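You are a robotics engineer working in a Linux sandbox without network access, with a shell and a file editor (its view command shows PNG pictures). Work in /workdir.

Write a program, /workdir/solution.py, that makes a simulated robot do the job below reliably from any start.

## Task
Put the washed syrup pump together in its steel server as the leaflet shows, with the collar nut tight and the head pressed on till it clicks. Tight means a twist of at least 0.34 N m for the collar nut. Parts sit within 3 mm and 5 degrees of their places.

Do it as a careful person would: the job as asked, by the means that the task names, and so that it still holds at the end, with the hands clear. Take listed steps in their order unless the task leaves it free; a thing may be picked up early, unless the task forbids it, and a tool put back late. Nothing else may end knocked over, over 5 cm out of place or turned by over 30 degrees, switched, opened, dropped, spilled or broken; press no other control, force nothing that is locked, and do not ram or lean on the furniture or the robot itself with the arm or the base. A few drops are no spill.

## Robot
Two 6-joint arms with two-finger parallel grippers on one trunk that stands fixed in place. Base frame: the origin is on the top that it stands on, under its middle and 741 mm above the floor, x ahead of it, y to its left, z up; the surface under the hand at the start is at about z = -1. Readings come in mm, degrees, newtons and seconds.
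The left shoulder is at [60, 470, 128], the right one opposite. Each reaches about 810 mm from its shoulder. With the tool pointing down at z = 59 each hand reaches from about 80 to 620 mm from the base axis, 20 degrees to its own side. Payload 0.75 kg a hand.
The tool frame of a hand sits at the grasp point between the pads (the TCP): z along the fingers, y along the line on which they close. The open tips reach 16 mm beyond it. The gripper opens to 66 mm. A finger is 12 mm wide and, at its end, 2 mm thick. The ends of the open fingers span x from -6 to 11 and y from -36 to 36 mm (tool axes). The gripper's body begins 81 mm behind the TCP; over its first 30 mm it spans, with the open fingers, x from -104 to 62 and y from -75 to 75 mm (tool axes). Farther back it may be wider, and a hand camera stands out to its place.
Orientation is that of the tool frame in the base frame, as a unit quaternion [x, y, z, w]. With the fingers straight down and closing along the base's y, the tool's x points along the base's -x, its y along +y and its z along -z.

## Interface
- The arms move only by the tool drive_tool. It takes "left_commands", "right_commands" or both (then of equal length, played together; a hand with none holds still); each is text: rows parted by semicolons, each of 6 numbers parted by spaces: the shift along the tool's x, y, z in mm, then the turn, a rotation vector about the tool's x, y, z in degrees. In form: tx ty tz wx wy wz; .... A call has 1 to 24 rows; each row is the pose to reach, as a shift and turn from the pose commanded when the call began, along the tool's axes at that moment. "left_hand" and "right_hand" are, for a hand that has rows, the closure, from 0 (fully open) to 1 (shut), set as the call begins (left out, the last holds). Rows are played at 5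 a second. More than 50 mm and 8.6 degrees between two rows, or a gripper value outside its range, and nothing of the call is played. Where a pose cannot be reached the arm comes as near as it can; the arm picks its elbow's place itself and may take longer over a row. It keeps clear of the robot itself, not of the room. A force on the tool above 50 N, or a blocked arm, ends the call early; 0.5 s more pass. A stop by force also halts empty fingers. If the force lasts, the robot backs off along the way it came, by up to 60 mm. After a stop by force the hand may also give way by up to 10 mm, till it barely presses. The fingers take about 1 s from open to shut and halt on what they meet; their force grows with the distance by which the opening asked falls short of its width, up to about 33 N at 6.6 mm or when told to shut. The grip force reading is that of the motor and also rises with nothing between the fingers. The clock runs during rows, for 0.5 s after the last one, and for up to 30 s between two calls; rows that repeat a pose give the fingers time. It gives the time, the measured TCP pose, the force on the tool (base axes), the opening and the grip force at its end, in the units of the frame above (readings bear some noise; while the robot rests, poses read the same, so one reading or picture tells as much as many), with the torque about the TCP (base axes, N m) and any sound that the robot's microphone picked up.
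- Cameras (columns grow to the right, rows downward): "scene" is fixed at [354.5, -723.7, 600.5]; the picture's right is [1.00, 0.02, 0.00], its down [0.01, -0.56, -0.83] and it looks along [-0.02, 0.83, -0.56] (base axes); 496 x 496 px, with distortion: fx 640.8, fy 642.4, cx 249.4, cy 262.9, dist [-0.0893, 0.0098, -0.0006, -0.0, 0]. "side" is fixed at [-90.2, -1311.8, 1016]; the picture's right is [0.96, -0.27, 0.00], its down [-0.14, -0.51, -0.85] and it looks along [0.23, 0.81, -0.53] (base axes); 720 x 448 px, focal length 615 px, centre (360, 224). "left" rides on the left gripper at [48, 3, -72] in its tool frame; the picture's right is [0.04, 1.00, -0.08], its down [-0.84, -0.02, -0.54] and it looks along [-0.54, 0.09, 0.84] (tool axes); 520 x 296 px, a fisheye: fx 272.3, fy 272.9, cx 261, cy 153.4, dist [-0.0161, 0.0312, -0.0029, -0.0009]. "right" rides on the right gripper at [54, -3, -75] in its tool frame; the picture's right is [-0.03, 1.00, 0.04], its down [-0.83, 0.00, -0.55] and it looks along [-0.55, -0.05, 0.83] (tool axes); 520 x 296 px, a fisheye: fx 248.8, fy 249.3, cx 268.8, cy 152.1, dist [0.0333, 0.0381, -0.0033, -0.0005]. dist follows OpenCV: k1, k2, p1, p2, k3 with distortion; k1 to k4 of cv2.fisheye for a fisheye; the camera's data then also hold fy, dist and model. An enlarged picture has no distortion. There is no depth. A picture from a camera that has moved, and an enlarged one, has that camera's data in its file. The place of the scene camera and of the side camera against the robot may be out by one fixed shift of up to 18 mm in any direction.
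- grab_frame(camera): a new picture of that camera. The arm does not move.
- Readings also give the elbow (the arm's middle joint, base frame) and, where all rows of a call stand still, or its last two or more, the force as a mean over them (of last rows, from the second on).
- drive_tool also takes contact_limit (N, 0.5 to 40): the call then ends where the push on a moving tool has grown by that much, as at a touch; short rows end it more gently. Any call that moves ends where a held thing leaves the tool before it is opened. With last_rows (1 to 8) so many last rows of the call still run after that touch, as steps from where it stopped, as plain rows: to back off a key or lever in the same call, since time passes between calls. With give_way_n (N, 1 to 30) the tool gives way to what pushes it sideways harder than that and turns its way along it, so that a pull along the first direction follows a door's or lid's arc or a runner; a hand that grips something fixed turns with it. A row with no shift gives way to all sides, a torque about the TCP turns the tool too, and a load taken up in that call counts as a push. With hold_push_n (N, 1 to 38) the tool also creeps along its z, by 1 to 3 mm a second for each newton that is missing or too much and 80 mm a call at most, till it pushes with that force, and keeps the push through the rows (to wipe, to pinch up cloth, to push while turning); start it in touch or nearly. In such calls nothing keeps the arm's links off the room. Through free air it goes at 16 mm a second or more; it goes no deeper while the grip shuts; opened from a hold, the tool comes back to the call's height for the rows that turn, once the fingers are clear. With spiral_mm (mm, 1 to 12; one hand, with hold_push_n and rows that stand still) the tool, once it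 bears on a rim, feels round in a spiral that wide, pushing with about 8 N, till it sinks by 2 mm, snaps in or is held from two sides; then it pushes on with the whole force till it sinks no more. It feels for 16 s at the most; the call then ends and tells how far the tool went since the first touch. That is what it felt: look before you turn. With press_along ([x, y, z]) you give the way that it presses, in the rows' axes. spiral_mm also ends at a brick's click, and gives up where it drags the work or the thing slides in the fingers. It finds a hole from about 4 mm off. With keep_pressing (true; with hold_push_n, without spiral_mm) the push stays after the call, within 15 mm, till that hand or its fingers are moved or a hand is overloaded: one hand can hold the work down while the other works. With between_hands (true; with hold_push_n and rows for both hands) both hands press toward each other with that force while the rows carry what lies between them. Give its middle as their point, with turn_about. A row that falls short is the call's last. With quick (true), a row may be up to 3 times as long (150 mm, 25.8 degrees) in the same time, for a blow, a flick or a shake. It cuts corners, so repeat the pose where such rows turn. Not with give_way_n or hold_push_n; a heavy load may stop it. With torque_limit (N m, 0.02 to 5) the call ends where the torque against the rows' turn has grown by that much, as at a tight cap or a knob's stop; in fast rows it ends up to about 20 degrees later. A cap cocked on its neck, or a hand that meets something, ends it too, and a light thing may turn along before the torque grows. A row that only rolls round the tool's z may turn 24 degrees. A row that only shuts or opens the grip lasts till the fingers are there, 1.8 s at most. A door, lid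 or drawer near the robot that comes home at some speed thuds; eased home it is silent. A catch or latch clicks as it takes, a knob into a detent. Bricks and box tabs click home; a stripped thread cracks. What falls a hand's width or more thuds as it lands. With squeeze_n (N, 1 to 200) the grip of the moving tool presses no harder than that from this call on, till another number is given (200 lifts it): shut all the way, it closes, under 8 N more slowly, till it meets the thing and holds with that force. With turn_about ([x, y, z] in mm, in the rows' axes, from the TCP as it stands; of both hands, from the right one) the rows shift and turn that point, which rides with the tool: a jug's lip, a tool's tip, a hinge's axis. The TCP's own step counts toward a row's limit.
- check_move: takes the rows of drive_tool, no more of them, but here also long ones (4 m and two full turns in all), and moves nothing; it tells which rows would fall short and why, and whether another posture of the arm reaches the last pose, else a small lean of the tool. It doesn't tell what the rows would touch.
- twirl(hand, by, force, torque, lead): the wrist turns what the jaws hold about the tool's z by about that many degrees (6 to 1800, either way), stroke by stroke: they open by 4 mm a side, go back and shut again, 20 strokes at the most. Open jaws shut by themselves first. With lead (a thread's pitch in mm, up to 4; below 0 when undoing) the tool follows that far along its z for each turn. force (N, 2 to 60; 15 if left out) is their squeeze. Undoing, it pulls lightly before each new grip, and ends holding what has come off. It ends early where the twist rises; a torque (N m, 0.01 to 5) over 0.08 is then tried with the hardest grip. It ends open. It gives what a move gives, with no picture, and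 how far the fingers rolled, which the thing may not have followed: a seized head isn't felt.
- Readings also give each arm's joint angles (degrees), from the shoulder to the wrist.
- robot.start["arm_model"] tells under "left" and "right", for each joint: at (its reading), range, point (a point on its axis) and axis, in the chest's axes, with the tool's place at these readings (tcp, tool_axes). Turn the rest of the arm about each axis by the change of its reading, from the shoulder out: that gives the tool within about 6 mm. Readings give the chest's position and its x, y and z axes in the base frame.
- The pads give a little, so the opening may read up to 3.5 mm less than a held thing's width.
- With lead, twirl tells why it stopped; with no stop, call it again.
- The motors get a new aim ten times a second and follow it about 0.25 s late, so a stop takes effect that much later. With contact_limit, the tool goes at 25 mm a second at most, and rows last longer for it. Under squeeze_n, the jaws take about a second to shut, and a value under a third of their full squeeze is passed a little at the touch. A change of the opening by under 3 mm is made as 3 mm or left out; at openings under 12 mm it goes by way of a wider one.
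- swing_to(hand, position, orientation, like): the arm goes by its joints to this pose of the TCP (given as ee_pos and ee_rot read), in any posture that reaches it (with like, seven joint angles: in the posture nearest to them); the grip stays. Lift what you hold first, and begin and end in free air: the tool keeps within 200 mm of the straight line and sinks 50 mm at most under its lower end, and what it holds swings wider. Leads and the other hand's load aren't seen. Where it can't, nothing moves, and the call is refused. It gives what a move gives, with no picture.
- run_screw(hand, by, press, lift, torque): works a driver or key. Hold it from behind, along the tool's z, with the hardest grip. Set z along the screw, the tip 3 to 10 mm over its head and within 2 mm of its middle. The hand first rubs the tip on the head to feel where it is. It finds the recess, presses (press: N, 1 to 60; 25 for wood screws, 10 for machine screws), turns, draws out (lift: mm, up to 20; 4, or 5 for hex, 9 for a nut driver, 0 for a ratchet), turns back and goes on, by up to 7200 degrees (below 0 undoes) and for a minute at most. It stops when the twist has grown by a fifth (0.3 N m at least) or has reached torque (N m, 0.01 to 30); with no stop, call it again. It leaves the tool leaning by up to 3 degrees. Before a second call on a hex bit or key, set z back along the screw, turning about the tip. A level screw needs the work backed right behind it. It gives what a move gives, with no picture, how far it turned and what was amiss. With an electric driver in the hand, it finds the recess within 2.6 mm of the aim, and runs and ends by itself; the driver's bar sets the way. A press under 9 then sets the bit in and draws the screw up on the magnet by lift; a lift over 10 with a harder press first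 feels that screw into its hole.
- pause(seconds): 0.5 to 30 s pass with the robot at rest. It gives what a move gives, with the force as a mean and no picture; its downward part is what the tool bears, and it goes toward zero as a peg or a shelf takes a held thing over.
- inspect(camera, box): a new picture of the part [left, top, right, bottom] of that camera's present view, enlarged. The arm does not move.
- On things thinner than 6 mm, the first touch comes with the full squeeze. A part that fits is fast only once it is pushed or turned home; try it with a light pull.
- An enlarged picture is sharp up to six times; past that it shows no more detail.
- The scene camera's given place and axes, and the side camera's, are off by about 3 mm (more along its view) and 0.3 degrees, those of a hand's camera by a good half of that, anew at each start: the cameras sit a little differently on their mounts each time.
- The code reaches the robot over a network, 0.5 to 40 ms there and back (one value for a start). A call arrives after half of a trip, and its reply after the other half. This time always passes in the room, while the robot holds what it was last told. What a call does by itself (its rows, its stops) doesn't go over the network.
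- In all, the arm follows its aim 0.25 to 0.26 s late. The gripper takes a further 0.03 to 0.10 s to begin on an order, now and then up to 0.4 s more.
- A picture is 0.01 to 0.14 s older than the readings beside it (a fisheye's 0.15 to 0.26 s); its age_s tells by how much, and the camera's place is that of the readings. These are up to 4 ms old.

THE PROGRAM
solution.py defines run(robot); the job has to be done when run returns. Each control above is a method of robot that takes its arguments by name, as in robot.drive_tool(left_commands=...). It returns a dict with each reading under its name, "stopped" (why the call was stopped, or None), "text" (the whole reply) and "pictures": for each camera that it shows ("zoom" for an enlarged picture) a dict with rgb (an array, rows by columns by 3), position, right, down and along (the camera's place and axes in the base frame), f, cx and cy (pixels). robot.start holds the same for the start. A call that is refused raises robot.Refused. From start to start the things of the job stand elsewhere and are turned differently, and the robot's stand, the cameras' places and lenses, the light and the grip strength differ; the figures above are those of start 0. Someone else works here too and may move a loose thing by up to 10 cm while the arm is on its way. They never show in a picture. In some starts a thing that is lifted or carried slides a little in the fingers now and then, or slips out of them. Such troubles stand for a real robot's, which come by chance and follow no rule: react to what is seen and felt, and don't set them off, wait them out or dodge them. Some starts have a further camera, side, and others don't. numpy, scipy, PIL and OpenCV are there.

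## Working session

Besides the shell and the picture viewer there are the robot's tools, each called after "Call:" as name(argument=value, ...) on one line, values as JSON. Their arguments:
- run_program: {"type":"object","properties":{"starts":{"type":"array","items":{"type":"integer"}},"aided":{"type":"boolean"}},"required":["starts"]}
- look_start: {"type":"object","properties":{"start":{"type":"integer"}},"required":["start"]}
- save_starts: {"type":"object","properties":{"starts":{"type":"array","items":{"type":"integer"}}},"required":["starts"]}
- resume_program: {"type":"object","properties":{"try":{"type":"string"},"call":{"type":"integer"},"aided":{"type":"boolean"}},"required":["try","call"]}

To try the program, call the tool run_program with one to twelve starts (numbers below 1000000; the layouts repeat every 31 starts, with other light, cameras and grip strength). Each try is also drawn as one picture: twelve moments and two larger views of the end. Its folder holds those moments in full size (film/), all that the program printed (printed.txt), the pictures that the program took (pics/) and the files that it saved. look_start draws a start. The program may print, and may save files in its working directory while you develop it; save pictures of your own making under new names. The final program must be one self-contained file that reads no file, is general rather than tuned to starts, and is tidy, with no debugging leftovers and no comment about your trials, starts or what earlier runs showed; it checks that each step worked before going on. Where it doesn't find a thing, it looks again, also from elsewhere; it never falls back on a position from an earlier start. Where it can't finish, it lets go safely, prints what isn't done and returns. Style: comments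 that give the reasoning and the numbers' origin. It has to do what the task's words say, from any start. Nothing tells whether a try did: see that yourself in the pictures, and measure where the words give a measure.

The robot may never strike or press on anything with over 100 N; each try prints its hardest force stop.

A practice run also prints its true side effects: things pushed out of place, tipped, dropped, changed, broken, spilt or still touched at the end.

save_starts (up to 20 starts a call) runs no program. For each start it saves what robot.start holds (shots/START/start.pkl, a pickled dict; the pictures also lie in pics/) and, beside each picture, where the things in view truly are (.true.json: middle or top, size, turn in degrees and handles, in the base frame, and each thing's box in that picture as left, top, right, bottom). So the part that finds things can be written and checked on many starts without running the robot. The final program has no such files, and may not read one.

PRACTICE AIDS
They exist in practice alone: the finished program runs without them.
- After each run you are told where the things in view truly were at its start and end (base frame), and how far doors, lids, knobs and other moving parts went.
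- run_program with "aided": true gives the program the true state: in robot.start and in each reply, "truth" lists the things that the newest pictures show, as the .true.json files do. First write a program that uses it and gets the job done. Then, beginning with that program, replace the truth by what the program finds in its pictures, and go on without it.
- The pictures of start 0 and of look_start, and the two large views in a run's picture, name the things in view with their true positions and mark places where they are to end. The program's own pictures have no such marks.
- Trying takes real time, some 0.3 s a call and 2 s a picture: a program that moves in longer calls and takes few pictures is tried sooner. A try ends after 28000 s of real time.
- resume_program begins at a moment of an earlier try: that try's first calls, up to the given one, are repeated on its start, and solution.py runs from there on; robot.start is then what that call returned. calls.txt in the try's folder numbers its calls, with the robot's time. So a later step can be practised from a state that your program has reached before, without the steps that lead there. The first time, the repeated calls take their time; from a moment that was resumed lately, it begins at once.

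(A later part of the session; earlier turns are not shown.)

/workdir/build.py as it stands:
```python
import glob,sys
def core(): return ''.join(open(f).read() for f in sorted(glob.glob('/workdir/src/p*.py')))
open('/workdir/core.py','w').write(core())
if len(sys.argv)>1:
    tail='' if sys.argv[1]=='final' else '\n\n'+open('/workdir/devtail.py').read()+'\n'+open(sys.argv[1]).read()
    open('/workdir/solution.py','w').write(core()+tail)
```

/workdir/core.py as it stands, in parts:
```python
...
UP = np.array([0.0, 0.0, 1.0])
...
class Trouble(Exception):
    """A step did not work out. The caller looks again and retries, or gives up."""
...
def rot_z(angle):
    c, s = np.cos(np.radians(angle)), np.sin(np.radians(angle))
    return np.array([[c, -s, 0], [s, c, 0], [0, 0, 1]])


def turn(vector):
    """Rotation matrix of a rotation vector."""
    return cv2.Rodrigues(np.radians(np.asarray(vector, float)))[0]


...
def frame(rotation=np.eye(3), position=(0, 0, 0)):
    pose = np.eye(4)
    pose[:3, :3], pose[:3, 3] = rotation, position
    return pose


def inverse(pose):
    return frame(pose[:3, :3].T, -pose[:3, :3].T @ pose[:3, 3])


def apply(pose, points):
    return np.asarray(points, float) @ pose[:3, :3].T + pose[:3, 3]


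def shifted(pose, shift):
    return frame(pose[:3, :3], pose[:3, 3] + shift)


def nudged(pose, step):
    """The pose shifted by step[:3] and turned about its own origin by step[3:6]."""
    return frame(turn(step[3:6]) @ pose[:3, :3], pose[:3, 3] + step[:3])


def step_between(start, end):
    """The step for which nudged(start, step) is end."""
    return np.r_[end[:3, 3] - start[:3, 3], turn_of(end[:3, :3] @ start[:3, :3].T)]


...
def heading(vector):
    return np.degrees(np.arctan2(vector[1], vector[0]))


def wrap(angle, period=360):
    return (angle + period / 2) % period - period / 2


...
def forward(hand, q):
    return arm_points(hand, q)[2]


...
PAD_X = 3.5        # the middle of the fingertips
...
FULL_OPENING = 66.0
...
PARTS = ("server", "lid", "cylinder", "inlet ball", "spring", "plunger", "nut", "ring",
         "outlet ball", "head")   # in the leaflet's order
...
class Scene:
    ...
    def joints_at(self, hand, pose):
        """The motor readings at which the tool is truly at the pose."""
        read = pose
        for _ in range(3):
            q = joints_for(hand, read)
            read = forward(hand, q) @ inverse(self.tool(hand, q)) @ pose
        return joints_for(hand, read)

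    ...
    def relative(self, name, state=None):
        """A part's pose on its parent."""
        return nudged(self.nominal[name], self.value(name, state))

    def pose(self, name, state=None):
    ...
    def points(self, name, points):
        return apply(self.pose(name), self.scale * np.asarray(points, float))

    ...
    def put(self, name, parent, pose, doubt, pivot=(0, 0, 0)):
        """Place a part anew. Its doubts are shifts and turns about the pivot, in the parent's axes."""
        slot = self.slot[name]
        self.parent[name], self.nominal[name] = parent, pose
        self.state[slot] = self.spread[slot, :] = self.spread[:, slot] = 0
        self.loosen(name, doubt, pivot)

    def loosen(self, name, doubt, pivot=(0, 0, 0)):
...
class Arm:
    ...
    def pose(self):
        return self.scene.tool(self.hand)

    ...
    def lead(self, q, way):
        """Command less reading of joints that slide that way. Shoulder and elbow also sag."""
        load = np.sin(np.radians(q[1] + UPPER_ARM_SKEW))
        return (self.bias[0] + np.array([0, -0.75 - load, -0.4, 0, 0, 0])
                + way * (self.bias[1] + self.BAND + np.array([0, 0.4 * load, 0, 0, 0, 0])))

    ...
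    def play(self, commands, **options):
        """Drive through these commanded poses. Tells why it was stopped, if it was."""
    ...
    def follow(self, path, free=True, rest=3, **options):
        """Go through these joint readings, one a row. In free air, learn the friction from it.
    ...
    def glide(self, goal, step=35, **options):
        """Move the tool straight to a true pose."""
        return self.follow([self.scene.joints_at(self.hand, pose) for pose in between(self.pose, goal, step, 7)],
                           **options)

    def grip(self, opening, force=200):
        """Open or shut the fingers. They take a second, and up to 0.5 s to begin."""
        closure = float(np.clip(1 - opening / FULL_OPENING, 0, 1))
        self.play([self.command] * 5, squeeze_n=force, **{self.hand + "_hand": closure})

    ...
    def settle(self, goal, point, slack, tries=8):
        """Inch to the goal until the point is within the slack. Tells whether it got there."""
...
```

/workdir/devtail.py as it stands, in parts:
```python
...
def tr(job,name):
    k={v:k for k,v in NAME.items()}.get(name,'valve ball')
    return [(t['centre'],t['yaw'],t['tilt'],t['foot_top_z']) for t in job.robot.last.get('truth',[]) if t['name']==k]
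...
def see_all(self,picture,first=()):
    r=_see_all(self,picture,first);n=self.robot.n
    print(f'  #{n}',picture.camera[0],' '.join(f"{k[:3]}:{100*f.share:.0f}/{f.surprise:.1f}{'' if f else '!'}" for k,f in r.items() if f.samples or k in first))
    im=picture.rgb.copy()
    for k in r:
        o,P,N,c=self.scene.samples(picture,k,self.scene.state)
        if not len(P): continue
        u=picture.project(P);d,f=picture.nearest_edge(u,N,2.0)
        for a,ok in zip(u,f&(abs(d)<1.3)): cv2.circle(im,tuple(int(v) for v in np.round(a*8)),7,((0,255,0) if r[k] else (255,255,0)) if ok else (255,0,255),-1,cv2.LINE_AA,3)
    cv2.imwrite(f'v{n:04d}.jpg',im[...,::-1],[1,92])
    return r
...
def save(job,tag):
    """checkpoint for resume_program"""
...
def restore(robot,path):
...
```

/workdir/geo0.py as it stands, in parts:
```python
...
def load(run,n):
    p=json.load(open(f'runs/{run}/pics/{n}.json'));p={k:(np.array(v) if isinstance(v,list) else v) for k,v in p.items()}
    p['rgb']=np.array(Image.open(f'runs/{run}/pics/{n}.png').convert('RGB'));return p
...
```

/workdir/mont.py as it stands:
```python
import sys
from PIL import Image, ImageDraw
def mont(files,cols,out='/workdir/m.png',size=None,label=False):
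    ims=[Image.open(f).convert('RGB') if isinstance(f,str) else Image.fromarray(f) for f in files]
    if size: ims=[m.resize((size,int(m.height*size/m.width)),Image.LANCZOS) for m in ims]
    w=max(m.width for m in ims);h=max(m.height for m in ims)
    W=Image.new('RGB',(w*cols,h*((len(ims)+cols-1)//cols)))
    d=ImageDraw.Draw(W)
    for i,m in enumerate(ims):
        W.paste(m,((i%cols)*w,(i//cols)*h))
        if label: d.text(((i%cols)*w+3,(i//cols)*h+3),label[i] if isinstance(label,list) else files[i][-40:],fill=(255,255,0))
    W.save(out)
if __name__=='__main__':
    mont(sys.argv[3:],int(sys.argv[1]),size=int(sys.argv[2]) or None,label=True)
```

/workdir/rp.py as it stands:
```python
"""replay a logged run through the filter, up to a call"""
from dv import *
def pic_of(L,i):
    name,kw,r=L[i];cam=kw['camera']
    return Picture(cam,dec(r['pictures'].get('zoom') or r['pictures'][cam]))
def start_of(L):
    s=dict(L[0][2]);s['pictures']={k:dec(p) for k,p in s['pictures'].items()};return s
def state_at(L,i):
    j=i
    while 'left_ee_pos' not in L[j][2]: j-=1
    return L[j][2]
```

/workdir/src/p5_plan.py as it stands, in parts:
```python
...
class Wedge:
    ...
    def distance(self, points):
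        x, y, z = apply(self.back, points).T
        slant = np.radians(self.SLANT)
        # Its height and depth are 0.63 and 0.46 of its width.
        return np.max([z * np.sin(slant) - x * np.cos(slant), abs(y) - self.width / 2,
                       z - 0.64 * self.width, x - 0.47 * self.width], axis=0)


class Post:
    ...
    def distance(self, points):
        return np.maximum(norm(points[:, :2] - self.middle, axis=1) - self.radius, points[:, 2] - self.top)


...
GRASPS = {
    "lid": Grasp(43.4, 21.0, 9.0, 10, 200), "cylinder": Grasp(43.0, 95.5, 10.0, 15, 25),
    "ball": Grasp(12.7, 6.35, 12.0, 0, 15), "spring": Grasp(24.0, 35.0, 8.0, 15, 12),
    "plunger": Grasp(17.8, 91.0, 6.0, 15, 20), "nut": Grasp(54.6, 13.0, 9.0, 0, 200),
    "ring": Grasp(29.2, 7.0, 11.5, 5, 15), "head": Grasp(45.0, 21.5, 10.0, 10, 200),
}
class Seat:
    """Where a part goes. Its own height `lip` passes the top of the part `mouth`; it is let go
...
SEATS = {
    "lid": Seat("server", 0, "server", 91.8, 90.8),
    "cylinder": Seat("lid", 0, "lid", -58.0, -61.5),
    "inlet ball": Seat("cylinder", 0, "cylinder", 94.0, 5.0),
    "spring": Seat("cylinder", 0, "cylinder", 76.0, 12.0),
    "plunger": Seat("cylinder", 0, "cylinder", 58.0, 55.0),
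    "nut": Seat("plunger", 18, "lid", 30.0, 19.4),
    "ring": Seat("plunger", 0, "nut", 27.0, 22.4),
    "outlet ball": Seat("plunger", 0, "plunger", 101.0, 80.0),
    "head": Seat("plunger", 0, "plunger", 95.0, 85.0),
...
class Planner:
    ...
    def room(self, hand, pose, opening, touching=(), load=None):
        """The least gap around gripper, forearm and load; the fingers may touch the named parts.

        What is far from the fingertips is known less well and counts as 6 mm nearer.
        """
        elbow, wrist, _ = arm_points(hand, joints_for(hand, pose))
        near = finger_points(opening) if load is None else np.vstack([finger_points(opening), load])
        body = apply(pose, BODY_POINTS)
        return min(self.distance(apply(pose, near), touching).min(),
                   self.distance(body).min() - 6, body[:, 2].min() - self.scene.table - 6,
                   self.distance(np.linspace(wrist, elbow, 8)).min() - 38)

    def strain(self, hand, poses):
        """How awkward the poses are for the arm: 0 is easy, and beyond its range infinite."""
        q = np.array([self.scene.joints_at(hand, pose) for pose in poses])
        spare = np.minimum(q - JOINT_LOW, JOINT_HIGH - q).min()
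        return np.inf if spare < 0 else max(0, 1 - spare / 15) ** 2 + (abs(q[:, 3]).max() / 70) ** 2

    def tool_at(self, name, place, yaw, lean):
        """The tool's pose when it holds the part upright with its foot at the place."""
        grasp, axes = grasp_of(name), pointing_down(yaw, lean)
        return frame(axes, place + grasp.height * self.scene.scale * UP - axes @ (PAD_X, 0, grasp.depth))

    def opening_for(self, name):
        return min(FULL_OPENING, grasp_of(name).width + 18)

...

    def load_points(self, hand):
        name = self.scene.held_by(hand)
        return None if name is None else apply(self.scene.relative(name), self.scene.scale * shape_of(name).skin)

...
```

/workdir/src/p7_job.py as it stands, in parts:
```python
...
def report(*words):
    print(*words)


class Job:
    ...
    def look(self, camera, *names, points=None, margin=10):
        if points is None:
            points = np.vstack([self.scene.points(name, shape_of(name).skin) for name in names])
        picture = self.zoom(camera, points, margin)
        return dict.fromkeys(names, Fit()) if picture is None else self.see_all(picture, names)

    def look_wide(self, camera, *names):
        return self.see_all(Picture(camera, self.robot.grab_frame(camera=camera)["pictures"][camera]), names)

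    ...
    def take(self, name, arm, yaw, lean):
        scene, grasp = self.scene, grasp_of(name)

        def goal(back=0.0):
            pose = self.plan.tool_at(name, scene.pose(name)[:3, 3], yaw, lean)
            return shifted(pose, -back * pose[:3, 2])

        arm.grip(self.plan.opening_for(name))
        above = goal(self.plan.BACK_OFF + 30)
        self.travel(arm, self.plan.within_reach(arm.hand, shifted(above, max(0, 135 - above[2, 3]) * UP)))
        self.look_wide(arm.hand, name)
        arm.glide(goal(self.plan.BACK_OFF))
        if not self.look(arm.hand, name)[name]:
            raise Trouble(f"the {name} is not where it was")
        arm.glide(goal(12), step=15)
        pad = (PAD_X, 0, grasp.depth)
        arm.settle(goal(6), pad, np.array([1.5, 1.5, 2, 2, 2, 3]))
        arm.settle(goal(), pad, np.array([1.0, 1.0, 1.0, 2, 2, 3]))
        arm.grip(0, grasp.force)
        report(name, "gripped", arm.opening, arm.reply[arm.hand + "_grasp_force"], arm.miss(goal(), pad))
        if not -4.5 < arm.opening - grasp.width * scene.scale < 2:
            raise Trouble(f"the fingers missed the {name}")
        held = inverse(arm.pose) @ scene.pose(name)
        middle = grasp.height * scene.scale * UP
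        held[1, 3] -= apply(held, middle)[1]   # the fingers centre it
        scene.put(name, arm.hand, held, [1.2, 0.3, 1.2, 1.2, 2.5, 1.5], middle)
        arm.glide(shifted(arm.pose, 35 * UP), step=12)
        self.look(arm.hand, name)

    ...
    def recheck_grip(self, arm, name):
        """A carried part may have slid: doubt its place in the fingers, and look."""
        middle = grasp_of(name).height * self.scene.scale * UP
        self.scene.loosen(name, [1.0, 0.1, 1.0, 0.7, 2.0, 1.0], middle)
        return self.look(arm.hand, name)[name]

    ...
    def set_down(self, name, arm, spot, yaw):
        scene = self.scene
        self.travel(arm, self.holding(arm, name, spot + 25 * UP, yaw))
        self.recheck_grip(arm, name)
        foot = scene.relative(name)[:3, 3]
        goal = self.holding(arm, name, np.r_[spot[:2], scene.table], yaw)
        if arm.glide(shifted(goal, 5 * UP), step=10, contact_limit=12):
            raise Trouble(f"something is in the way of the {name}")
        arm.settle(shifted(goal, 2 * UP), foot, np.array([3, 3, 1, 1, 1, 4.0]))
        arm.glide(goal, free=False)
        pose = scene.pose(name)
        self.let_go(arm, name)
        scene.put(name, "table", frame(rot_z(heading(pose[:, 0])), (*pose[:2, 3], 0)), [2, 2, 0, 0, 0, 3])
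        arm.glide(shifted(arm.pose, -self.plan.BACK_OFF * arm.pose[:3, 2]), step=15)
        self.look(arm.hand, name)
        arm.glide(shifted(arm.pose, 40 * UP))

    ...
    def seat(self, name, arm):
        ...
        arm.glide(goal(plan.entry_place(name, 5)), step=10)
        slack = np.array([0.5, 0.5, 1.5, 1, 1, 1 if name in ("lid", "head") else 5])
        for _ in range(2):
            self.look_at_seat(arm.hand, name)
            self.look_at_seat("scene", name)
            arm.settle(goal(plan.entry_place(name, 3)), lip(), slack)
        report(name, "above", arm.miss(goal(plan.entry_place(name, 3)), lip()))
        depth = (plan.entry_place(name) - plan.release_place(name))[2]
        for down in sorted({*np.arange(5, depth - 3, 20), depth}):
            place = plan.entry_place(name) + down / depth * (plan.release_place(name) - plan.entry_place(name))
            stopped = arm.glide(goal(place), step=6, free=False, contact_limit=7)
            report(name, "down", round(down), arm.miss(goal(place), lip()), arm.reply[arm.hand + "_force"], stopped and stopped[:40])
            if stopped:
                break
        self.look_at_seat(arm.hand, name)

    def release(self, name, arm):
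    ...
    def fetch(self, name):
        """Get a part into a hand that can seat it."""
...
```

```bash
cd /workdir
cat > e6.py <<'E'
def run(robot):
    job=restore(robot,'018*/ck_snug.pkl');sc=job.scene;a=job.arms['right'];pl=job.plan;h='right'
    print(robot.start['text'][:700])
    def show(tag):
        job.robot.grab_frame(camera='scene')
        print(tag,'F',a.reply[h+'_force'],'M',a.reply[h+'_moment'][2],'tool',round(heading(-a.pose[:3,0]),1),'nut',[t[1] for t in tr(job,'nut')],'lid',[t[1] for t in tr(job,'lid')],'srv',[t[:2] for t in tr(job,'server')],(a.reply['stopped'] or '')[30:60],[l for l in a.reply['text'].split('\n') if 'sound' in l.lower() or 'crack' in l.lower()])
    def swing(by,dz,n=1,**kw):
        c=frame(position=sc.points('lid',(0,0,30)));p=a.command
        c=frame(position=apply(p@inverse(a.pose),c[:3,3]));ax=(p@inverse(a.pose))[:3,2]
        return a.play([c@frame(turn(ax*by*k/n),dz*k/n*UP)@inverse(c)@p for k in list(range(1,n+1))+[n,n]],**kw)
    swing(0,-3);show('press');swing(0,-2);show('press')
    for i in range(14):
        swing(-4,0);show('turn')
E
python3 build.py e6.py
```

```text
(no output)
```

Call:
resume_program(try="018_start0", call=74, aided=true)

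```text
start 0: the program ran to its end; ended at 133 s after 32 calls; force stops 0; side effects: none; picture: runs/019_start0/film.png
truly, at the start (base frame, mm): syrup server middle [210.0, -220.0, 48.0], turned 171.0 degrees; server lid middle [376.0, 213.0, 14.0], turned 129.0 degrees; pump cylinder middle [425.0, -15.0, 49.0], turned 98.0 degrees; valve ball middle [278.0, 126.0, 6.0], turned 143.0 degrees; pump spring middle [514.0, 163.0, 21.0], turned 98.0 degrees; pump plunger middle [325.0, 95.0, 50.0], turned 1.0 degrees; portion ring middle [374.0, -103.0, 6.0], turned -32.0 degrees; valve ball middle [211.0, -37.0, 6.0], turned 92.0 degrees; collar nut middle [409.0, -187.0, 10.0], turned -19.0 degrees; pump head middle [151.0, 29.0, 14.0], turned -66.0 degrees; ball rest middle [291.0, -3.0, 3.0], turned -94.0 degrees; leaflet middle [652.0, 49.0, 123.0], turned -87.0 degrees; scrap tray middle [334.0, -402.0, 9.0], turned -107.0 degrees; letter tile middle [293.0, 342.0, 6.0], turned -58.0 degrees; letter tile middle [206.0, 345.0, 6.0], turned -100.0 degrees; letter tile middle [385.0, 403.0, 6.0], turned 25.0 degrees
truly, at the end (base frame, mm): syrup server middle [210.0, -220.0, 48.0], turned 171.0 degrees; server lid middle [210.0, -220.0, 104.0], turned 82.0 degrees; pump cylinder middle [425.0, -15.0, 49.0], turned 98.0 degrees; valve ball middle [278.0, 126.0, 6.0], turned 143.0 degrees; pump spring middle [514.0, 163.0, 21.0], turned 98.0 degrees; pump plunger middle [325.0, 95.0, 50.0], turned 1.0 degrees; portion ring middle [374.0, -103.0, 6.0], turned -32.0 degrees; valve ball middle [211.0, -37.0, 6.0], turned 92.0 degrees; collar nut middle [409.0, -187.0, 10.0], turned -19.0 degrees; pump head middle [151.0, 29.0,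 14.0], turned -66.0 degrees; scrap tray middle [334.0, -402.0, 9.0], turned -107.0 degrees; ball rest middle [291.0, -3.0, 3.0], turned -94.0 degrees; letter tile middle [204.0, 481.0, 6.0], turned -95.0 degrees; letter tile middle [342.0, 465.0, 6.0], turned -128.0 degrees; letter board middle [338.0, 704.0, 8.0], turned -87.0 degrees; letter tile middle [416.0, 483.0, 6.0], turned -83.0 degrees
taken
press F [0.6, 1.6, -1.4] M 0.01 tool 67.0 nut [-19.0] lid [82.0] srv [([210.0, -220.0, 48.0], 171.0)]  []
press F [0.3, 1.6, 1.5] M 0.02 tool 67.1 nut [-19.0] lid [82.0] srv [([210.0, -220.0, 48.0], 171.0)]  []
turn F [0.6, 1.8, 0.4] M -0.02 tool 62.9 nut [-19.0] lid [82.0] srv [([210.0, -220.0, 48.0], 171.0)]  []
turn F [1.7, 1.4, 0.9] M -0.01 tool 59.0 nut [-19.0] lid [82.0] srv [([210.0, -220.0, 48.0], 171.0)]  []
turn F [1.6, 1.1, -0.3] M 0.01 tool 55.3 nut [-19.0] lid [82.0] srv [([210.0, -220.0, 48.0], 171.0)]  []
turn F [0.1, -0.8, -1.6] M 0.0 tool 51.4 nut [-19.0] lid [82.0] srv [([210.0, -220.0, 48.0], 171.0)]  []
turn F [-1.0, -2.7, -1.4] M 0.02 tool 47.0 nut [-19.0] lid [82.0] srv [([210.0, -220.0, 48.0], 171.0)]  []
turn F [0.0, -3.0, -2.3] M 0.02 tool 42.8 nut [-19.0] lid [82.0] srv [([210.0, -220.0, 48.0], 171.0)]  []
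turn F [0.2, -3.6, -1.9] M 0.06 tool 39.1 nut [-19.0] lid [82.0] srv [([210.0, -220.0, 48.0], 171.0)]  []
turn F [-0.1, -2.1, -2.8] M -0.01 tool 35.2 nut [-19.0] lid [82.0] srv [([210.0, -220.0, 48.0], 171.0)]  []
turn F [-0.6, -2.2, -2.2] M 0.05 tool 31.3 nut [-19.0] lid [82.0] srv [([210.0, -220.0, 48.0], 171.0)]  []
turn F [-0.6, -2.7, -1.8] M 0.02 tool 27.3 nut [-19.0] lid [82.0] srv [([210.0, -220.0, 48.0], 171.0)]  []
turn F [-0.1, -3.5, -1.6] M 0.1 tool 23.4 nut [-19.0] lid [82.0] srv [([210.0, -220.0, 48.0], 171.0)]  []
turn F [-1.3, -3.8, -3.3] M 0.05 tool 19.1 nut [-19.0] lid [82.0] srv [([210.0, -220.0, 48.0], 171.0)]  []
turn F [0.0, -3.0, -1.7] M 0.03 tool 15.2 nut [-19.0] lid [82.0] srv [([210.0, -220.0, 48.0], 171.0)]  []
turn F [0.5, -2.9, -2.1] M 0.06 tool 11.2 nut [-19.0] lid [82.0] srv [([210.0, -220.0, 48.0], 171.0)]  []
```

```bash
cd /workdir && tail -2 runs/018_start0/calls.txt
```

```text
379 557.5 s drive_tool
380 557.5 s grab_frame
```

Call:
resume_program(try="018_start0", call=380, aided=true)

```text
start 0: the program ran to its end; ended at 576 s after 32 calls; force stops 0; side effects: pump nut is still touched; picture: runs/020_start0/film.png
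truly, at the start (base frame, mm): syrup server middle [210.0, -220.0, 48.0], turned 171.0 degrees; server lid middle [376.0, 213.0, 14.0], turned 129.0 degrees; pump cylinder middle [425.0, -15.0, 49.0], turned 98.0 degrees; valve ball middle [278.0, 126.0, 6.0], turned 143.0 degrees; pump spring middle [514.0, 163.0, 21.0], turned 98.0 degrees; pump plunger middle [325.0, 95.0, 50.0], turned 1.0 degrees; portion ring middle [374.0, -103.0, 6.0], turned -32.0 degrees; valve ball middle [211.0, -37.0, 6.0], turned 92.0 degrees; collar nut middle [409.0, -187.0, 10.0], turned -19.0 degrees; pump head middle [151.0, 29.0, 14.0], turned -66.0 degrees; ball rest middle [291.0, -3.0, 3.0], turned -94.0 degrees; leaflet middle [652.0, 49.0, 123.0], turned -87.0 degrees; scrap tray middle [334.0, -402.0, 9.0], turned -107.0 degrees; letter tile middle [293.0, 342.0, 6.0], turned -58.0 degrees; letter tile middle [206.0, 345.0, 6.0], turned -100.0 degrees; letter tile middle [385.0, 403.0, 6.0], turned 25.0 degrees
truly, at the end (base frame, mm): syrup server middle [208.0, -220.0, 48.0], turned 138.0 degrees; server lid middle [208.0, -220.0, 104.0], turned 48.0 degrees; pump plunger middle [208.0, -220.0, 140.0], turned -39.0 degrees; portion ring middle [374.0, -103.0, 6.0], turned -32.0 degrees; collar nut middle [208.0, -220.0, 121.0], turned -11.0 degrees; pump head middle [151.0, 29.0, 14.0], turned -66.0 degrees; scrap tray middle [334.0, -402.0, 9.0], turned -107.0 degrees; ball rest middle [291.0, -3.0, 3.0], turned -94.0 degrees; letter tile middle [204.0, 481.0, 6.0], turned -95.0 degrees; letter tile middle [342.0, 465.0, 6.0], turned -128.0 degrees; letter board middle [338.0, 704.0, 8.0], turned -87.0 degrees; letter tile middle [416.0, 483.0, 6.0], turned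 -83.0 degrees; letter tile middle [222.0, 407.0, 6.0], turned -1.0 degrees; letter tile middle [385.0, 403.0, 6.0], turned 25.0 degrees; letter tile middle [483.0, 483.0, 6.0], turned -74.0 degrees; letter tile middle [293.0, 342.0, 6.0], turned -58.0 degrees
taken
press F [-1.3, -0.7, 10.8] M -0.31 tool 84.8 nut [28.0] lid [78.0] srv [([210.0, -220.0, 48.0], 168.0)]  []
press F [-0.9, -1.3, 12.4] M -0.21 tool 85.0 nut [28.0] lid [78.0] srv [([210.0, -220.0, 48.0], 168.0)]  []
turn F [-0.5, -1.6, 14.6] M 0.35 tool 83.5 nut [26.0] lid [78.0] srv [([210.0, -220.0, 48.0], 168.0)]  []
turn F [-1.9, -4.3, 5.5] M 0.45 tool 80.0 nut [23.0] lid [77.0] srv [([210.0, -220.0, 48.0], 168.0)]  []
turn F [0.5, -0.9, 3.6] M 0.44 tool 76.0 nut [22.0] lid [77.0] srv [([210.0, -220.0, 48.0], 168.0)]  []
turn F [-0.1, -0.8, 2.0] M 0.25 tool 71.3 nut [22.0] lid [77.0] srv [([210.0, -220.0, 48.0], 168.0)]  []
turn F [0.8, -0.8, 4.3] M 0.5 tool 68.1 nut [21.0] lid [76.0] srv [([210.0, -220.0, 48.0], 167.0)]  []
turn F [1.3, -1.7, 4.0] M 0.53 tool 64.2 nut [18.0] lid [74.0] srv [([209.0, -220.0, 48.0], 165.0)]  []
turn F [1.1, 0.0, 5.1] M 0.67 tool 60.9 nut [16.0] lid [72.0] srv [([209.0, -220.0, 48.0], 162.0)]  []
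turn F [-0.1, -1.4, 5.3] M 0.69 tool 56.6 nut [12.0] lid [69.0] srv [([209.0, -220.0, 48.0], 160.0)]  []
turn F [0.1, -0.1, 4.9] M 0.61 tool 52.6 nut [8.0] lid [66.0] srv [([209.0, -220.0, 48.0], 156.0)]  []
turn F [-1.7, -1.8, 4.4] M 0.61 tool 48.8 nut [4.0] lid [62.0] srv [([209.0, -220.0, 48.0], 153.0)]  []
turn F [-1.3, -1.7, 4.2] M 0.63 tool 44.9 nut [1.0] lid [59.0] srv [([209.0, -220.0, 48.0], 150.0)]  []
turn F [-1.9, -0.9, 3.6] M 0.65 tool 41.0 nut [-3.0] lid [55.0] srv [([208.0, -220.0, 48.0], 146.0)]  []
turn F [-0.5, 0.2, 3.9] M 0.56 tool 36.8 nut [-7.0] lid [52.0] srv [([208.0, -220.0, 48.0], 142.0)]  []
turn F [-1.3, -0.5, 3.9] M 0.55 tool 32.6 nut [-11.0] lid [48.0] srv [([208.0, -220.0, 48.0], 138.0)]  []
```

```bash
cd /workdir
python3 - <<'E'
s=open('src/p5_plan.py').read()
s=s.replace('Seat("server", 0, "server", 91.8, 90.8)','Seat("server", 0, "server", 91.0, 90.6)')
s=s.replace('Seat("cylinder", 0, "cylinder", 94.0, 5.0)','Seat("cylinder", 0, "cylinder", 94.0, 5.7)')
s=s.replace('Seat("cylinder", 0, "cylinder", 58.0, 55.0)','Seat("cylinder", 0, "cylinder", 58.0, 61.0)')
s=s.replace('Seat("plunger", 18, "lid", 30.0, 19.4)','Seat("plunger", 18, "lid", 27.0, 25.5)')
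s=s.replace('''    def load_points(self, hand):''','''    def stroke(self, hand):
        """The least lean that lets the hand swing well round the nut, and the yaws from and to."""
        place, strokes = self.scene.pose("nut")[:3, 3], []
        for lean in self.LEANS:
            def free(yaw):
                pose = self.tool_at("nut", place, yaw, lean)
                return self.strain(hand, [pose]) < 1.5 and self.room(hand, pose, FULL_OPENING, PARTS) > 8

            for is_free, yaws in itertools.groupby(self.yaws(hand, place), free):
                yaws = list(yaws)
                half = min(90, (yaws[-1] - yaws[0]) / 2)
                if is_free and half >= 15:
                    strokes.append((lean + 600 / half, lean, np.mean(yaws) + half, np.mean(yaws) - half))
        if not strokes:
            raise Trouble("no room to turn the nut")
        return min(strokes)[1:]

    def load_points(self, hand):''')
open('src/p5_plan.py','w').write(s)
s=open('src/p7_job.py').read()
s+='''
    # ----- the nut -----

    def swing(self, arm, by, step, sink=0.0, **options):
        """Turn the tool about the neck's axis."""
        axis, start = frame(position=self.scene.points("lid", 30 * UP)), arm.pose
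        poses = [axis @ frame(rot_z(by * share), -sink * share * UP) @ inverse(axis) @ start
                 for share in np.linspace(0, 1, int(abs(by) / step) + 2)[1:]]
        return arm.follow([self.scene.joints_at(arm.hand, pose) for pose in poses], **options)

    def regrip_nut(self, arm, yaw, lean):
        scene = self.scene
        arm.grip(FULL_OPENING)
        scene.loosen("nut", [0.1, 0.1, 1, 0.2, 0.2, 0])
        scene.loosen("plunger", [0.2, 0.2, 0.5, 0.4, 0.4, 0])
        scene.loosen("server", [1, 1, 0, 0, 0, 3])
        self.swing(arm, wrap(yaw - heading(-arm.pose[:, 0]) - 90) + 90, 8)
        self.look(arm.hand, "nut", margin=40)
        arm.settle(self.plan.tool_at("nut", scene.pose("nut")[:3, 3], yaw, lean),
                   (PAD_X, 0, GRASPS["nut"].depth), np.array([0.8, 0.8, 1.5, 1, 1, 5]))
        arm.grip(0)

    def tighten(self, arm):
        lean, first, last = self.plan.stroke(arm.hand)
        report("stroke", lean, first, last)
        for _ in range(int(5 * 360 / (first - last))):
            self.regrip_nut(arm, first, lean)
            if self.swing(arm, last - first, 4, sink=0.3 + 2 * (first - last) / 360, free=False, torque_limit=0.2):
                break
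        self.regrip_nut(arm, min(first, (first + last) / 2 + 20), lean)
        # The command creeps on, whatever the tool does, and winds up the soft wrist.
        axis = arm.command @ inverse(arm.pose) @ frame(position=self.scene.points("lid", 30 * UP))
        twists = []
        while len(twists) < 24 and max(twists, default=0) < 0.52:
            arm.play([axis @ frame(rot_z(-1.5)) @ inverse(axis) @ arm.command] * 3)
            twists.append(arm.reply[arm.hand + "_moment"][2])
        report("twists", twists, self.scene.relative("nut")[:3, 3])
        arm.grip(FULL_OPENING)
'''
open('src/p7_job.py','w').write(s)
E
cat > e7.py <<'E'
def run(robot):
    job=restore(robot,'018*/ck_snug.pkl');sc=job.scene;a=job.arms['right'];pl=job.plan;h='right'
    job.tighten(a);a.glide(shifted(a.pose,75*UP),15);a.glide(shifted(a.pose,-25*a.pose[:3,2]));job.look_wide(h,'nut')
    print('TRUE',tr(job,'nut'),tr(job,'lid'),tr(job,'plunger'))
    for name in PARTS[7:]:
        a=fetch(job,name)
        if name=='head': save(job,'headheld');SEATS['head'].release=99
        job.seat(name,a)
        if name=='head': break
        job.release(name,a);print('TRUE',tr(job,name),tr(job,'plunger'));save(job,name.replace(' ',''))
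    save(job,'headon')
    for i in range(18):
        a.play([shifted(a.command,-3*UP)]*3);job.robot.grab_frame(camera='scene')
        print(round(a.pose[2,3],1),a.reply[h+'_force'],'head',[t[1:] for t in tr(job,'head')],'pl',[t[3] for t in tr(job,'plunger')],[l for l in a.reply['text'].split('\n') if 'sound' in l.lower() or 'click' in l.lower()])
        if a.reply[h+'_force'][2]>30: break
    print(a.reply.keys())
    a.glide(shifted(a.pose,15*UP),free=False);a.grip(66);a.glide(shifted(a.pose,60*UP));job.robot.grab_frame(camera='scene');print(tr(job,'head'),tr(job,'plunger'))
E
python3 - <<'E'
s=open('/workdir/devtail.py').read()
s=s.replace("print(f'  #{n}',picture.camera[0],","print(f'  #{n}',picture.camera[0],file=open('fits.txt','a'),end=' ');print(").replace("if f.samples or k in first))\n","if f.samples or k in first),file=open('fits.txt','a'))\n")
open('/workdir/devtail.py','w').write(s)
E
grep -n fits.txt devtail.py; python3 build.py e7.py; python3 -c "import solution"
```

```text
46:    print(f'  #{n}',picture.camera[0],file=open('fits.txt','a'),end=' ');print(' '.join(f"{k[:3]}:{100*f.share:.0f}/{f.surprise:.1f}{'' if f else '!'}" for k,f in r.items() if f.samples or k in first),file=open('fits.txt','a'))
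```

Call:
resume_program(try="018_start0", call=380, aided=true)

```text
start 0: the program ran to its end; ended at 821 s after 219 calls; force stops 0; side effects: none; picture: runs/021_start0/film.png
truly, at the start (base frame, mm): syrup server middle [210.0, -220.0, 48.0], turned 171.0 degrees; server lid middle [376.0, 213.0, 14.0], turned 129.0 degrees; pump cylinder middle [425.0, -15.0, 49.0], turned 98.0 degrees; valve ball middle [278.0, 126.0, 6.0], turned 143.0 degrees; pump spring middle [514.0, 163.0, 21.0], turned 98.0 degrees; pump plunger middle [325.0, 95.0, 50.0], turned 1.0 degrees; portion ring middle [374.0, -103.0, 6.0], turned -32.0 degrees; valve ball middle [211.0, -37.0, 6.0], turned 92.0 degrees; collar nut middle [409.0, -187.0, 10.0], turned -19.0 degrees; pump head middle [151.0, 29.0, 14.0], turned -66.0 degrees; ball rest middle [291.0, -3.0, 3.0], turned -94.0 degrees; leaflet middle [652.0, 49.0, 123.0], turned -87.0 degrees; scrap tray middle [334.0, -402.0, 9.0], turned -107.0 degrees; letter tile middle [293.0, 342.0, 6.0], turned -58.0 degrees; letter tile middle [206.0, 345.0, 6.0], turned -100.0 degrees; letter tile middle [385.0, 403.0, 6.0], turned 25.0 degrees
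truly, at the end (base frame, mm): syrup server middle [212.0, -220.0, 48.0], turned 143.0 degrees; server lid middle [216.0, -215.0, 109.0], turned 53.0 degrees; pump plunger middle [214.0, -217.0, 138.0], turned -31.0 degrees; portion ring middle [214.0, -218.0, 143.0], turned -22.0 degrees; collar nut middle [216.0, -216.0, 125.0], turned -2.0 degrees; pump head middle [208.0, -241.0, 203.0], turned -8.0 degrees; letter tile middle [204.0, 481.0, 6.0], turned -95.0 degrees; letter tile middle [342.0, 465.0, 6.0], turned -128.0 degrees; letter board middle [338.0, 704.0, 8.0], turned -87.0 degrees; letter tile middle [416.0, 483.0, 6.0], turned -83.0 degrees; letter tile middle [222.0, 407.0, 6.0], turned -1.0 degrees; letter tile middle [385.0, 403.0, 6.0], turned 25.0 degrees; ball rest middle [291.0, -3.0, 3.0], turned -94.0 degrees; letter tile middle [483.0, 483.0, 6.0], turned -74.0 degrees; scrap tray middle [334.0, -402.0, 9.0], turned -107.0 degrees; letter tile middle [293.0, 342.0, 6.0], turned -58.0 degrees
 0.9, 2.8] None
ring rests [-0.04 -0.39  0.68 -0.32 -0.49  0.  ]
TRUE [([213.0, -220.0, 139.0], -22.0, 0, [132.0, 145.0])] [([213.0, -219.0, 140.0], -34.0, 1, [89.0, 192.0])]
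CK ring call 98
outlet ball way ('right', np.float64(70.73624926697366), 0)
outlet ball gripped 11.2 15.0 [ 0.29  1.23 -0.77 -1.39  0.44 -0.19]
outlet ball above [ 0.63  0.01  0.19  0.77 -0.45  0.62]
outlet ball down 0 [-2.11 -1.46 -0.57 -0.33  0.09  0.12] [1.0, -0.4, 5.1] None
outlet ball rests [ 1.11 -0.39  1.76  0.24  1.12  0.  ]
TRUE [([215.0, -221.0, 182.0], 93.0, 2, [175.0, 188.0])] [([213.0, -220.0, 139.0], -33.0, 3, [88.0, 191.0])]
CK outletball call 155
head way ('right', np.float64(17.429860803948557), 10)
head gripped 43.2 33.3 [-0.56 -1.21 -1.24 -0.31 -1.19 -0.16]
CK headheld call 169
head above [ 0.09  0.18 -0.51 -0.2   0.09  0.16]
head down 2 [ 0.12  0.68  1.32  0.03 -0.14 -0.31] [3.1, 2.9, 2.8] None
CK headon call 189
218.2 [2.5, 1.1, 5.9] head [(-10.0, 1, [189.0, 220.0])] pl [[88.0, 191.0]] []
216.1 [2.4, 1.8, 7.8] head [(-10.0, 1, [187.0, 218.0])] pl [[86.0, 189.0]] []
213.7 [1.8, 2.4, 8.0] head [(-10.0, 1, [185.0, 216.0])] pl [[83.0, 186.0]] []
213.1 [-0.4, 1.7, 10.8] head [(-10.0, 1, [184.0, 215.0])] pl [[83.0, 186.0]] []
212.9 [0.0, 2.6, 13.9] head [(-10.0, 1, [184.0, 215.0])] pl [[83.0, 186.0]] []
211.9 [0.4, 1.4, 15.5] head [(-10.0, 2, [183.0, 217.0])] pl [[83.0, 186.0]] []
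211.8 [-0.2, 1.8, 19.6] head [(-10.0, 3, [183.0, 217.0])] pl [[83.0, 186.0]] []
211.8 [-1.0, 1.2, 22.8] head [(-10.0, 3, [182.0, 218.0])] pl [[82.0, 186.0]] []
211.4 [-0.6, 0.5, 27.3] head [(-9.0, 5, [182.0, 219.0])] pl [[82.0, 186.0]] []
210.5 [-0.8, 3.3, 29.6] head [(-9.0, 7, [180.0, 222.0])] pl [[82.0, 186.0]] []
204.4 [-0.7, 1.9, 20.1] head [(-8.0, 15, [172.0, 227.0])] pl [[83.0, 185.0]] []
204.1 [-1.0, 1.2, 28.5] head [(-8.0, 16, [172.0, 228.0])] pl [[83.0, 185.0]] []
203.5 [-0.4, 1.5, 33.3] head [(-7.0, 17, [172.0, 228.0])] pl [[83.0, 185.0]] []
dict_keys(['stopped', 'text', 't', 'left_ee_pos', 'left_ee_rot', 'left_force', 'left_mean force', 'left_moment', 'left_opening', 'left_grasp_force', 'left_joint angles', 'left_elbow', 'right_ee_pos', 'right_ee_rot', 'right_force', 'right_mean force', 'right_moment', 'right_opening', 'right_grasp_force', 'right_joint angles', 'right_elbow', "right joints allow a turn about the tool's z of", 'chest position', 'chest axes', 'truth', 'pictures'])
[([208.0, -241.0, 203.0], -8.0, 13, [177.0, 228.0])] [([214.0, -217.0, 138.0], -31.0, 5, [86.0, 190.0])]
```

```bash
cd /workdir/runs/021_start0 && head -8 printed.txt | sed 's/np.float64//g'| cut -c1-330; tail -22 fits.txt | cut -c1-110; ls v*.jpg | tail -22 | tr '\n' ' '; python3 ../../mont.py 4 400 $(ls v*.jpg | tail -12 | sed -n '1p;3p;5p;7p;9p;10p;11p;12p')
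```

```text
stroke 26 149.0486461368314 -30.951353863168606
twists [0.24, 0.12, 0.3, 0.45, 0.48, 0.49, 0.47, 0.35, 0.43, 0.48, 0.46, 0.51, 0.31, 0.39, 0.4, 0.45, 0.37, 0.39, 0.3, 0.37, 0.33, 0.37, 0.4, 0.41] [-0.31 -0.42 20.15]
TRUE [([212.0, -220.0, 121.0], -3.0, 0, [109.0, 132.0])] [([212.0, -220.0, 104.0], 53.0, 0, [89.0, 119.0])] [([212.0, -219.0, 140.0], -34.0, 1, [89.0, 191.0])]
ring way ('right', (49.483809284104375), 5)
ring gripped 28.4 12.7 [ 0.54  0.76 -0.41  0.07 -0.19  0.03]
ring above [-0.57 -0.42  0.13 -0.66  0.02 -0.66]
ring down 5 [ 0.82  0.12 -1.07  0.1   0.21  0.09] [1.9, 3.0, 2.1] None
ring down 25 [ 0.94  0.4  -0.65 -0.09 -0.04 -0.36] [0.0, 0.7, 2.4] None
  #120 r out:55/1.2
  #124 r plu:82/0.6 out:57/0.4
  #125 r plu:85/0.4 rin:89/1.3 nut:97/1.1 lid:0/0.0! ser:4/0.2! out:38/0.6!
  #126 r plu:73/0.8 rin:95/2.0 nut:97/0.9 out:43/0.1!
  #129 r plu:90/0.8 rin:91/1.7 nut:90/0.7 out:45/0.3
  #130 s plu:21/0.5! hea:42/0.9! rin:71/3.9 nut:93/0.4 out:19/0.4!
  #139 r plu:91/0.9 rin:93/1.8 nut:100/0.4 out:49/0.1
  #140 s plu:20/0.7! hea:43/0.8! rin:73/1.5 nut:93/0.3 out:16/0.3!
  #150 r plu:79/0.8 rin:95/2.9 nut:96/0.8 out:57/0.2
  #154 r nut:88/0.9 plu:35/1.6! rin:89/2.6 lid:4/0.1! ser:4/0.2! out:64/2.5
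  #155 r plu:24/0.4! rin:90/2.3 nut:41/1.1! out:51/0.5
  #159 r hea:80/1.8 ser:6/1.0!
  #161 r hea:88/0.8
  #169 r hea:89/0.3
  #173 r hea:89/0.3 plu:31/1.2! rin:62/0.7 ser:0/1.4! lid:4/1.6! nut:45/1.4! out:52/2.4
  #174 r plu:29/0.6! hea:86/0.8 ser:0/0.0! lid:0/0.4! nut:48/0.2 out:65/0.4
  #175 r hea:89/0.4 plu:29/0.9! rin:51/0.5 ser:4/0.9! lid:4/1.1! nut:50/1.0 out:46/1.0
  #178 r hea:86/0.5 plu:59/2.1 nut:29/4.0! rin:34/3.9! ser:2/0.3! lid:2/0.4!
  #179 s hea:70/6.1! plu:12/0.4! rin:49/1.9 nut:98/0.5 lid:10/0.5!
  #183 r hea:88/0.3 plu:0/0.0! nut:71/6.1! rin:49/4.9 lid:2/0.3! ser:2/0.4!
  #184 s hea:68/2.2 plu:9/0.0! rin:54/1.4 nut:100/0.6 lid:5/0.3!
  #189 r hea:86/0.3 plu:0/0.0! nut:73/1.2 rin:42/2.2! lid:6/0.3! ser:4/0.5!
v0120.jpg v0124.jpg v0125.jpg v0126.jpg v0129.jpg v0130.jpg v0139.jpg v0140.jpg v0150.jpg v0154.jpg v0155.jpg v0159.jpg v0161.jpg v0169.jpg v0173.jpg v0174.jpg v0175.jpg v0178.jpg v0179.jpg v0183.jpg v0184.jpg v0189.jpg 
```

View /workdir/m.png

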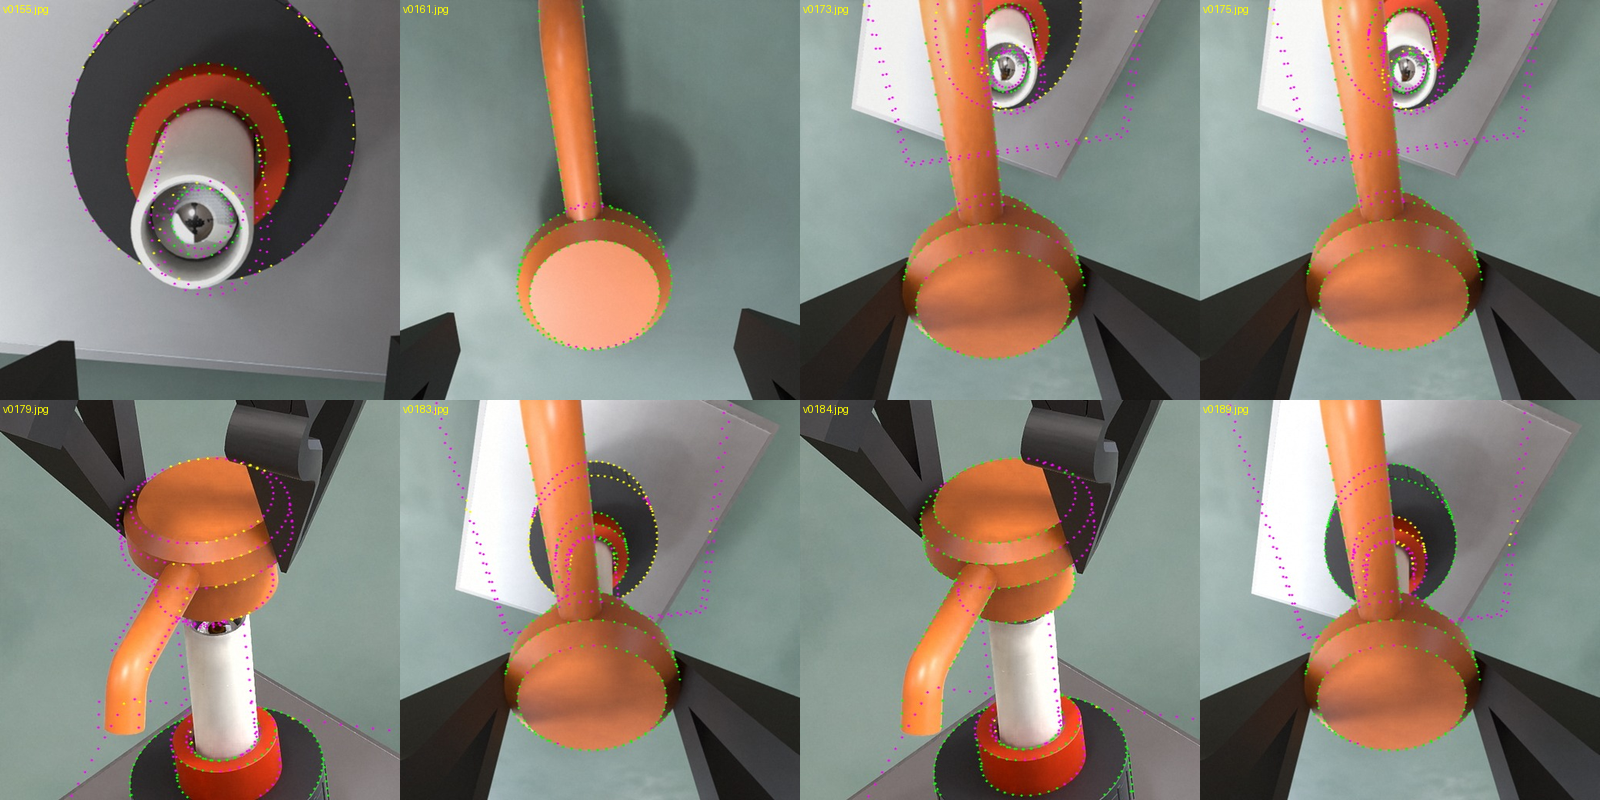

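View /workdir/runs/021_start0/film.png

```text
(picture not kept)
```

```bash
cd /workdir
python3 - <<'E'
from rp import *
import re,collections
c=collections.Counter()
for run in('016','017','021'):
    for i,(n,kw,r) in enumerate(load(run)):
        if i:
            for l in r.get('text','').split('\n'):
                k=re.sub(r'[-\d.]+','#',l.split(':')[0])[:90]
                if k not in c and not k.startswith(('left_','right_','chest')): print(run,i,l[:330])
                c[k]+=1
E
python3 - <<'E'
s=open('/workdir/src/p5_plan.py').read()
s=s.replace('Seat("cylinder", 0, "cylinder", 58.0, 61.0)','Seat("cylinder", 0, "cylinder", 58.0, 55.0)')
s=s.replace('Seat("plunger", 0, "plunger", 101.0, 80.0)','Seat("plunger", 0, "plunger", 104.0, 87.6)')
s=s.replace('Seat("cylinder", 0, "cylinder", 94.0, 5.7)','Seat("cylinder", 0, "cylinder", 96.0, 5.7)')
s=s.replace("self.distance(body).min() - 6, body","self.distance(body, touching).min() - 6, body")
s=s.replace("the fingers may touch the named parts.","the named parts do not count.")
open('/workdir/src/p5_plan.py','w').write(s)
s=open('/workdir/src/p7_job.py').read()
s=s.replace('''        arm.grip(self.plan.opening_for(name))

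    def set_down''','''        arm.grip(20 if name == "inlet ball" else self.plan.opening_for(name))

    def shaken(self, turn=1.0):
        """After a touch, the seated parts may lie anywhere within their play."""
        for name, play, pivot in (("server", [1, 1, 0, 0, 0, turn], 0), ("lid", [0.3, 0.3, 0, 0, 0, 0.4], 0),
                                  ("cylinder", [0.2, 0.2, 0, 0, 0, 0], 0), ("ring", [0.4, 0.4, 0, 0, 0, 0], 0),
                                  ("plunger", [0.3, 0.3, 0.3, 1.5, 1.5, 0], 45)):
            if name == "server" or self.scene.parent.get(name) == SEATS[name].parent:
                self.scene.loosen(name, play, pivot * UP)

    def press(self, arm, force, travel, until=lambda: False):
        """Push straight down till the force is read twice running."""
        start, firm = arm.pose, 0
        for _ in range(40):
            lack = force - arm.reply[arm.hand + "_force"][2]
            firm = firm + 1 if lack < 0 else 0
            if firm == 2 or until() or start[2, 3] - arm.pose[2, 3] > travel:
                break
            # The soft arm veers and tips under load, so half of that is taken back each time.
            step = 0.5 * step_between(arm.pose, start)
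            step[2] = -np.clip(lack / 3, 1, 3)
            arm.play([nudged(arm.command, step)] * 3)
            report("  press", step_between(start, arm.pose), arm.reply[arm.hand + "_force"], [l for l in arm.reply["text"].split("\\n") if "sound" in l.lower() or "click" in l.lower()])
        return firm == 2

    def relax(self, arm):
        arm.play([forward(arm.hand, arm.q + arm.lead(arm.q, 0))] * 2)

    def set_down''')
s=s.replace('''        self.recheck_grip(arm, name)
        self.look_wide(arm.hand, seat.mouth)''','''        self.shaken()
        self.recheck_grip(arm, name)
        self.look_wide(arm.hand, seat.mouth)''')
s=s.replace("for down in sorted({*np.arange(5, depth - 3, 20), depth}):","for down in sorted({*np.arange(5, depth - 3, 20), depth}) if depth > 0 else ():")
s=s.replace('''            arm.play([axis @ frame(rot_z(-1.5)) @ inverse(axis) @ arm.command] * 3)
            twists.append(arm.reply[arm.hand + "_moment"][2])
''','''            sink = np.clip((9 - arm.reply[arm.hand + "_force"][2]) / 5, -1, 1) * (top - arm.pose[2, 3] < 6)
            arm.play([axis @ frame(rot_z(-1.5), -sink * UP) @ inverse(axis) @ arm.command] * 3)
            twists.append(arm.reply[arm.hand + "_moment"][2])
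            report("  creep", arm.reply[arm.hand + "_force"], twists[-1], round(top - arm.pose[2, 3], 1))
''')
s=s.replace('''        # The command creeps on''','''        top = arm.pose[2, 3]
        self.press(arm, 8, 4)
        # The command creeps on''')
s=s.replace('''        report("twists", twists, self.scene.relative("nut")[:3, 3])
        arm.grip(FULL_OPENING)''','''        report("twists", self.scene.relative("nut")[:3, 3])
        self.relax(arm)
        report("relaxed", arm.reply[arm.hand + "_force"], arm.reply[arm.hand + "_moment"])
        arm.grip(FULL_OPENING)
        self.shaken(turn=3 + 0.5 * len(twists))''')
open('/workdir/src/p7_job.py','w').write(s)
E
cat > e8.py <<'E'
def run(robot):
    job=restore(robot,'017*/ck_spring.pkl');sc=job.scene;pl=job.plan;h='right'
    for name in PARTS[5:]:
        a=fetch(job,name)
        if name=='head': save(job,'headheld');SEATS['head'].release=97
        job.seat(name,a)
        if name=='head': break
        if name=='plunger': job.press(a,15,12);job.relax(a)
        if name=='nut':
            a.grip(66);sc.put('nut','lid',frame(position=25.5*UP),[.3,.3,1,1,1,0])
            job.tighten(a);a.glide(shifted(a.pose,75*UP),15);a.glide(shifted(a.pose,-25*a.pose[:3,2]));job.look_wide(h,'lid','nut')
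        else: job.release(name,a)
        print('TRUE',tr(job,name),tr(job,'lid'),tr(job,'plunger'));save(job,name.replace(' ',''))
    save(job,'headon')
    job.press(a,30,25,lambda:'click' in a.reply['text'].lower());job.robot.grab_frame(camera='scene');print(tr(job,'head'),tr(job,'plunger'))
    job.relax(a);job.release('head',a);print(tr(job,'head'),tr(job,'plunger'))
E
python3 build.py e8.py;python3 -c "import solution"
```

```text
016 1 t: 11.4
016 1 right joints allow a turn about the tool's z of: [170.0, -170.0]
016 3 left joints allow a turn about the tool's z of: [230.0, -120.0]
016 6 taken
016 8 1.53 times; it has an f, cx and cy of its own
016 34 stops so far: 1, the hardest at 50 N
016 34 stopped in row 3 (left hand): the force on the tool passed its limit at 50 N (the readings are from after the stop); the commanded pose is now the measured one
017 164 heard: thud
021 12 stopped in row 3 (right hand): the torque grew by the amount asked; the commanded pose is now the measured one
```

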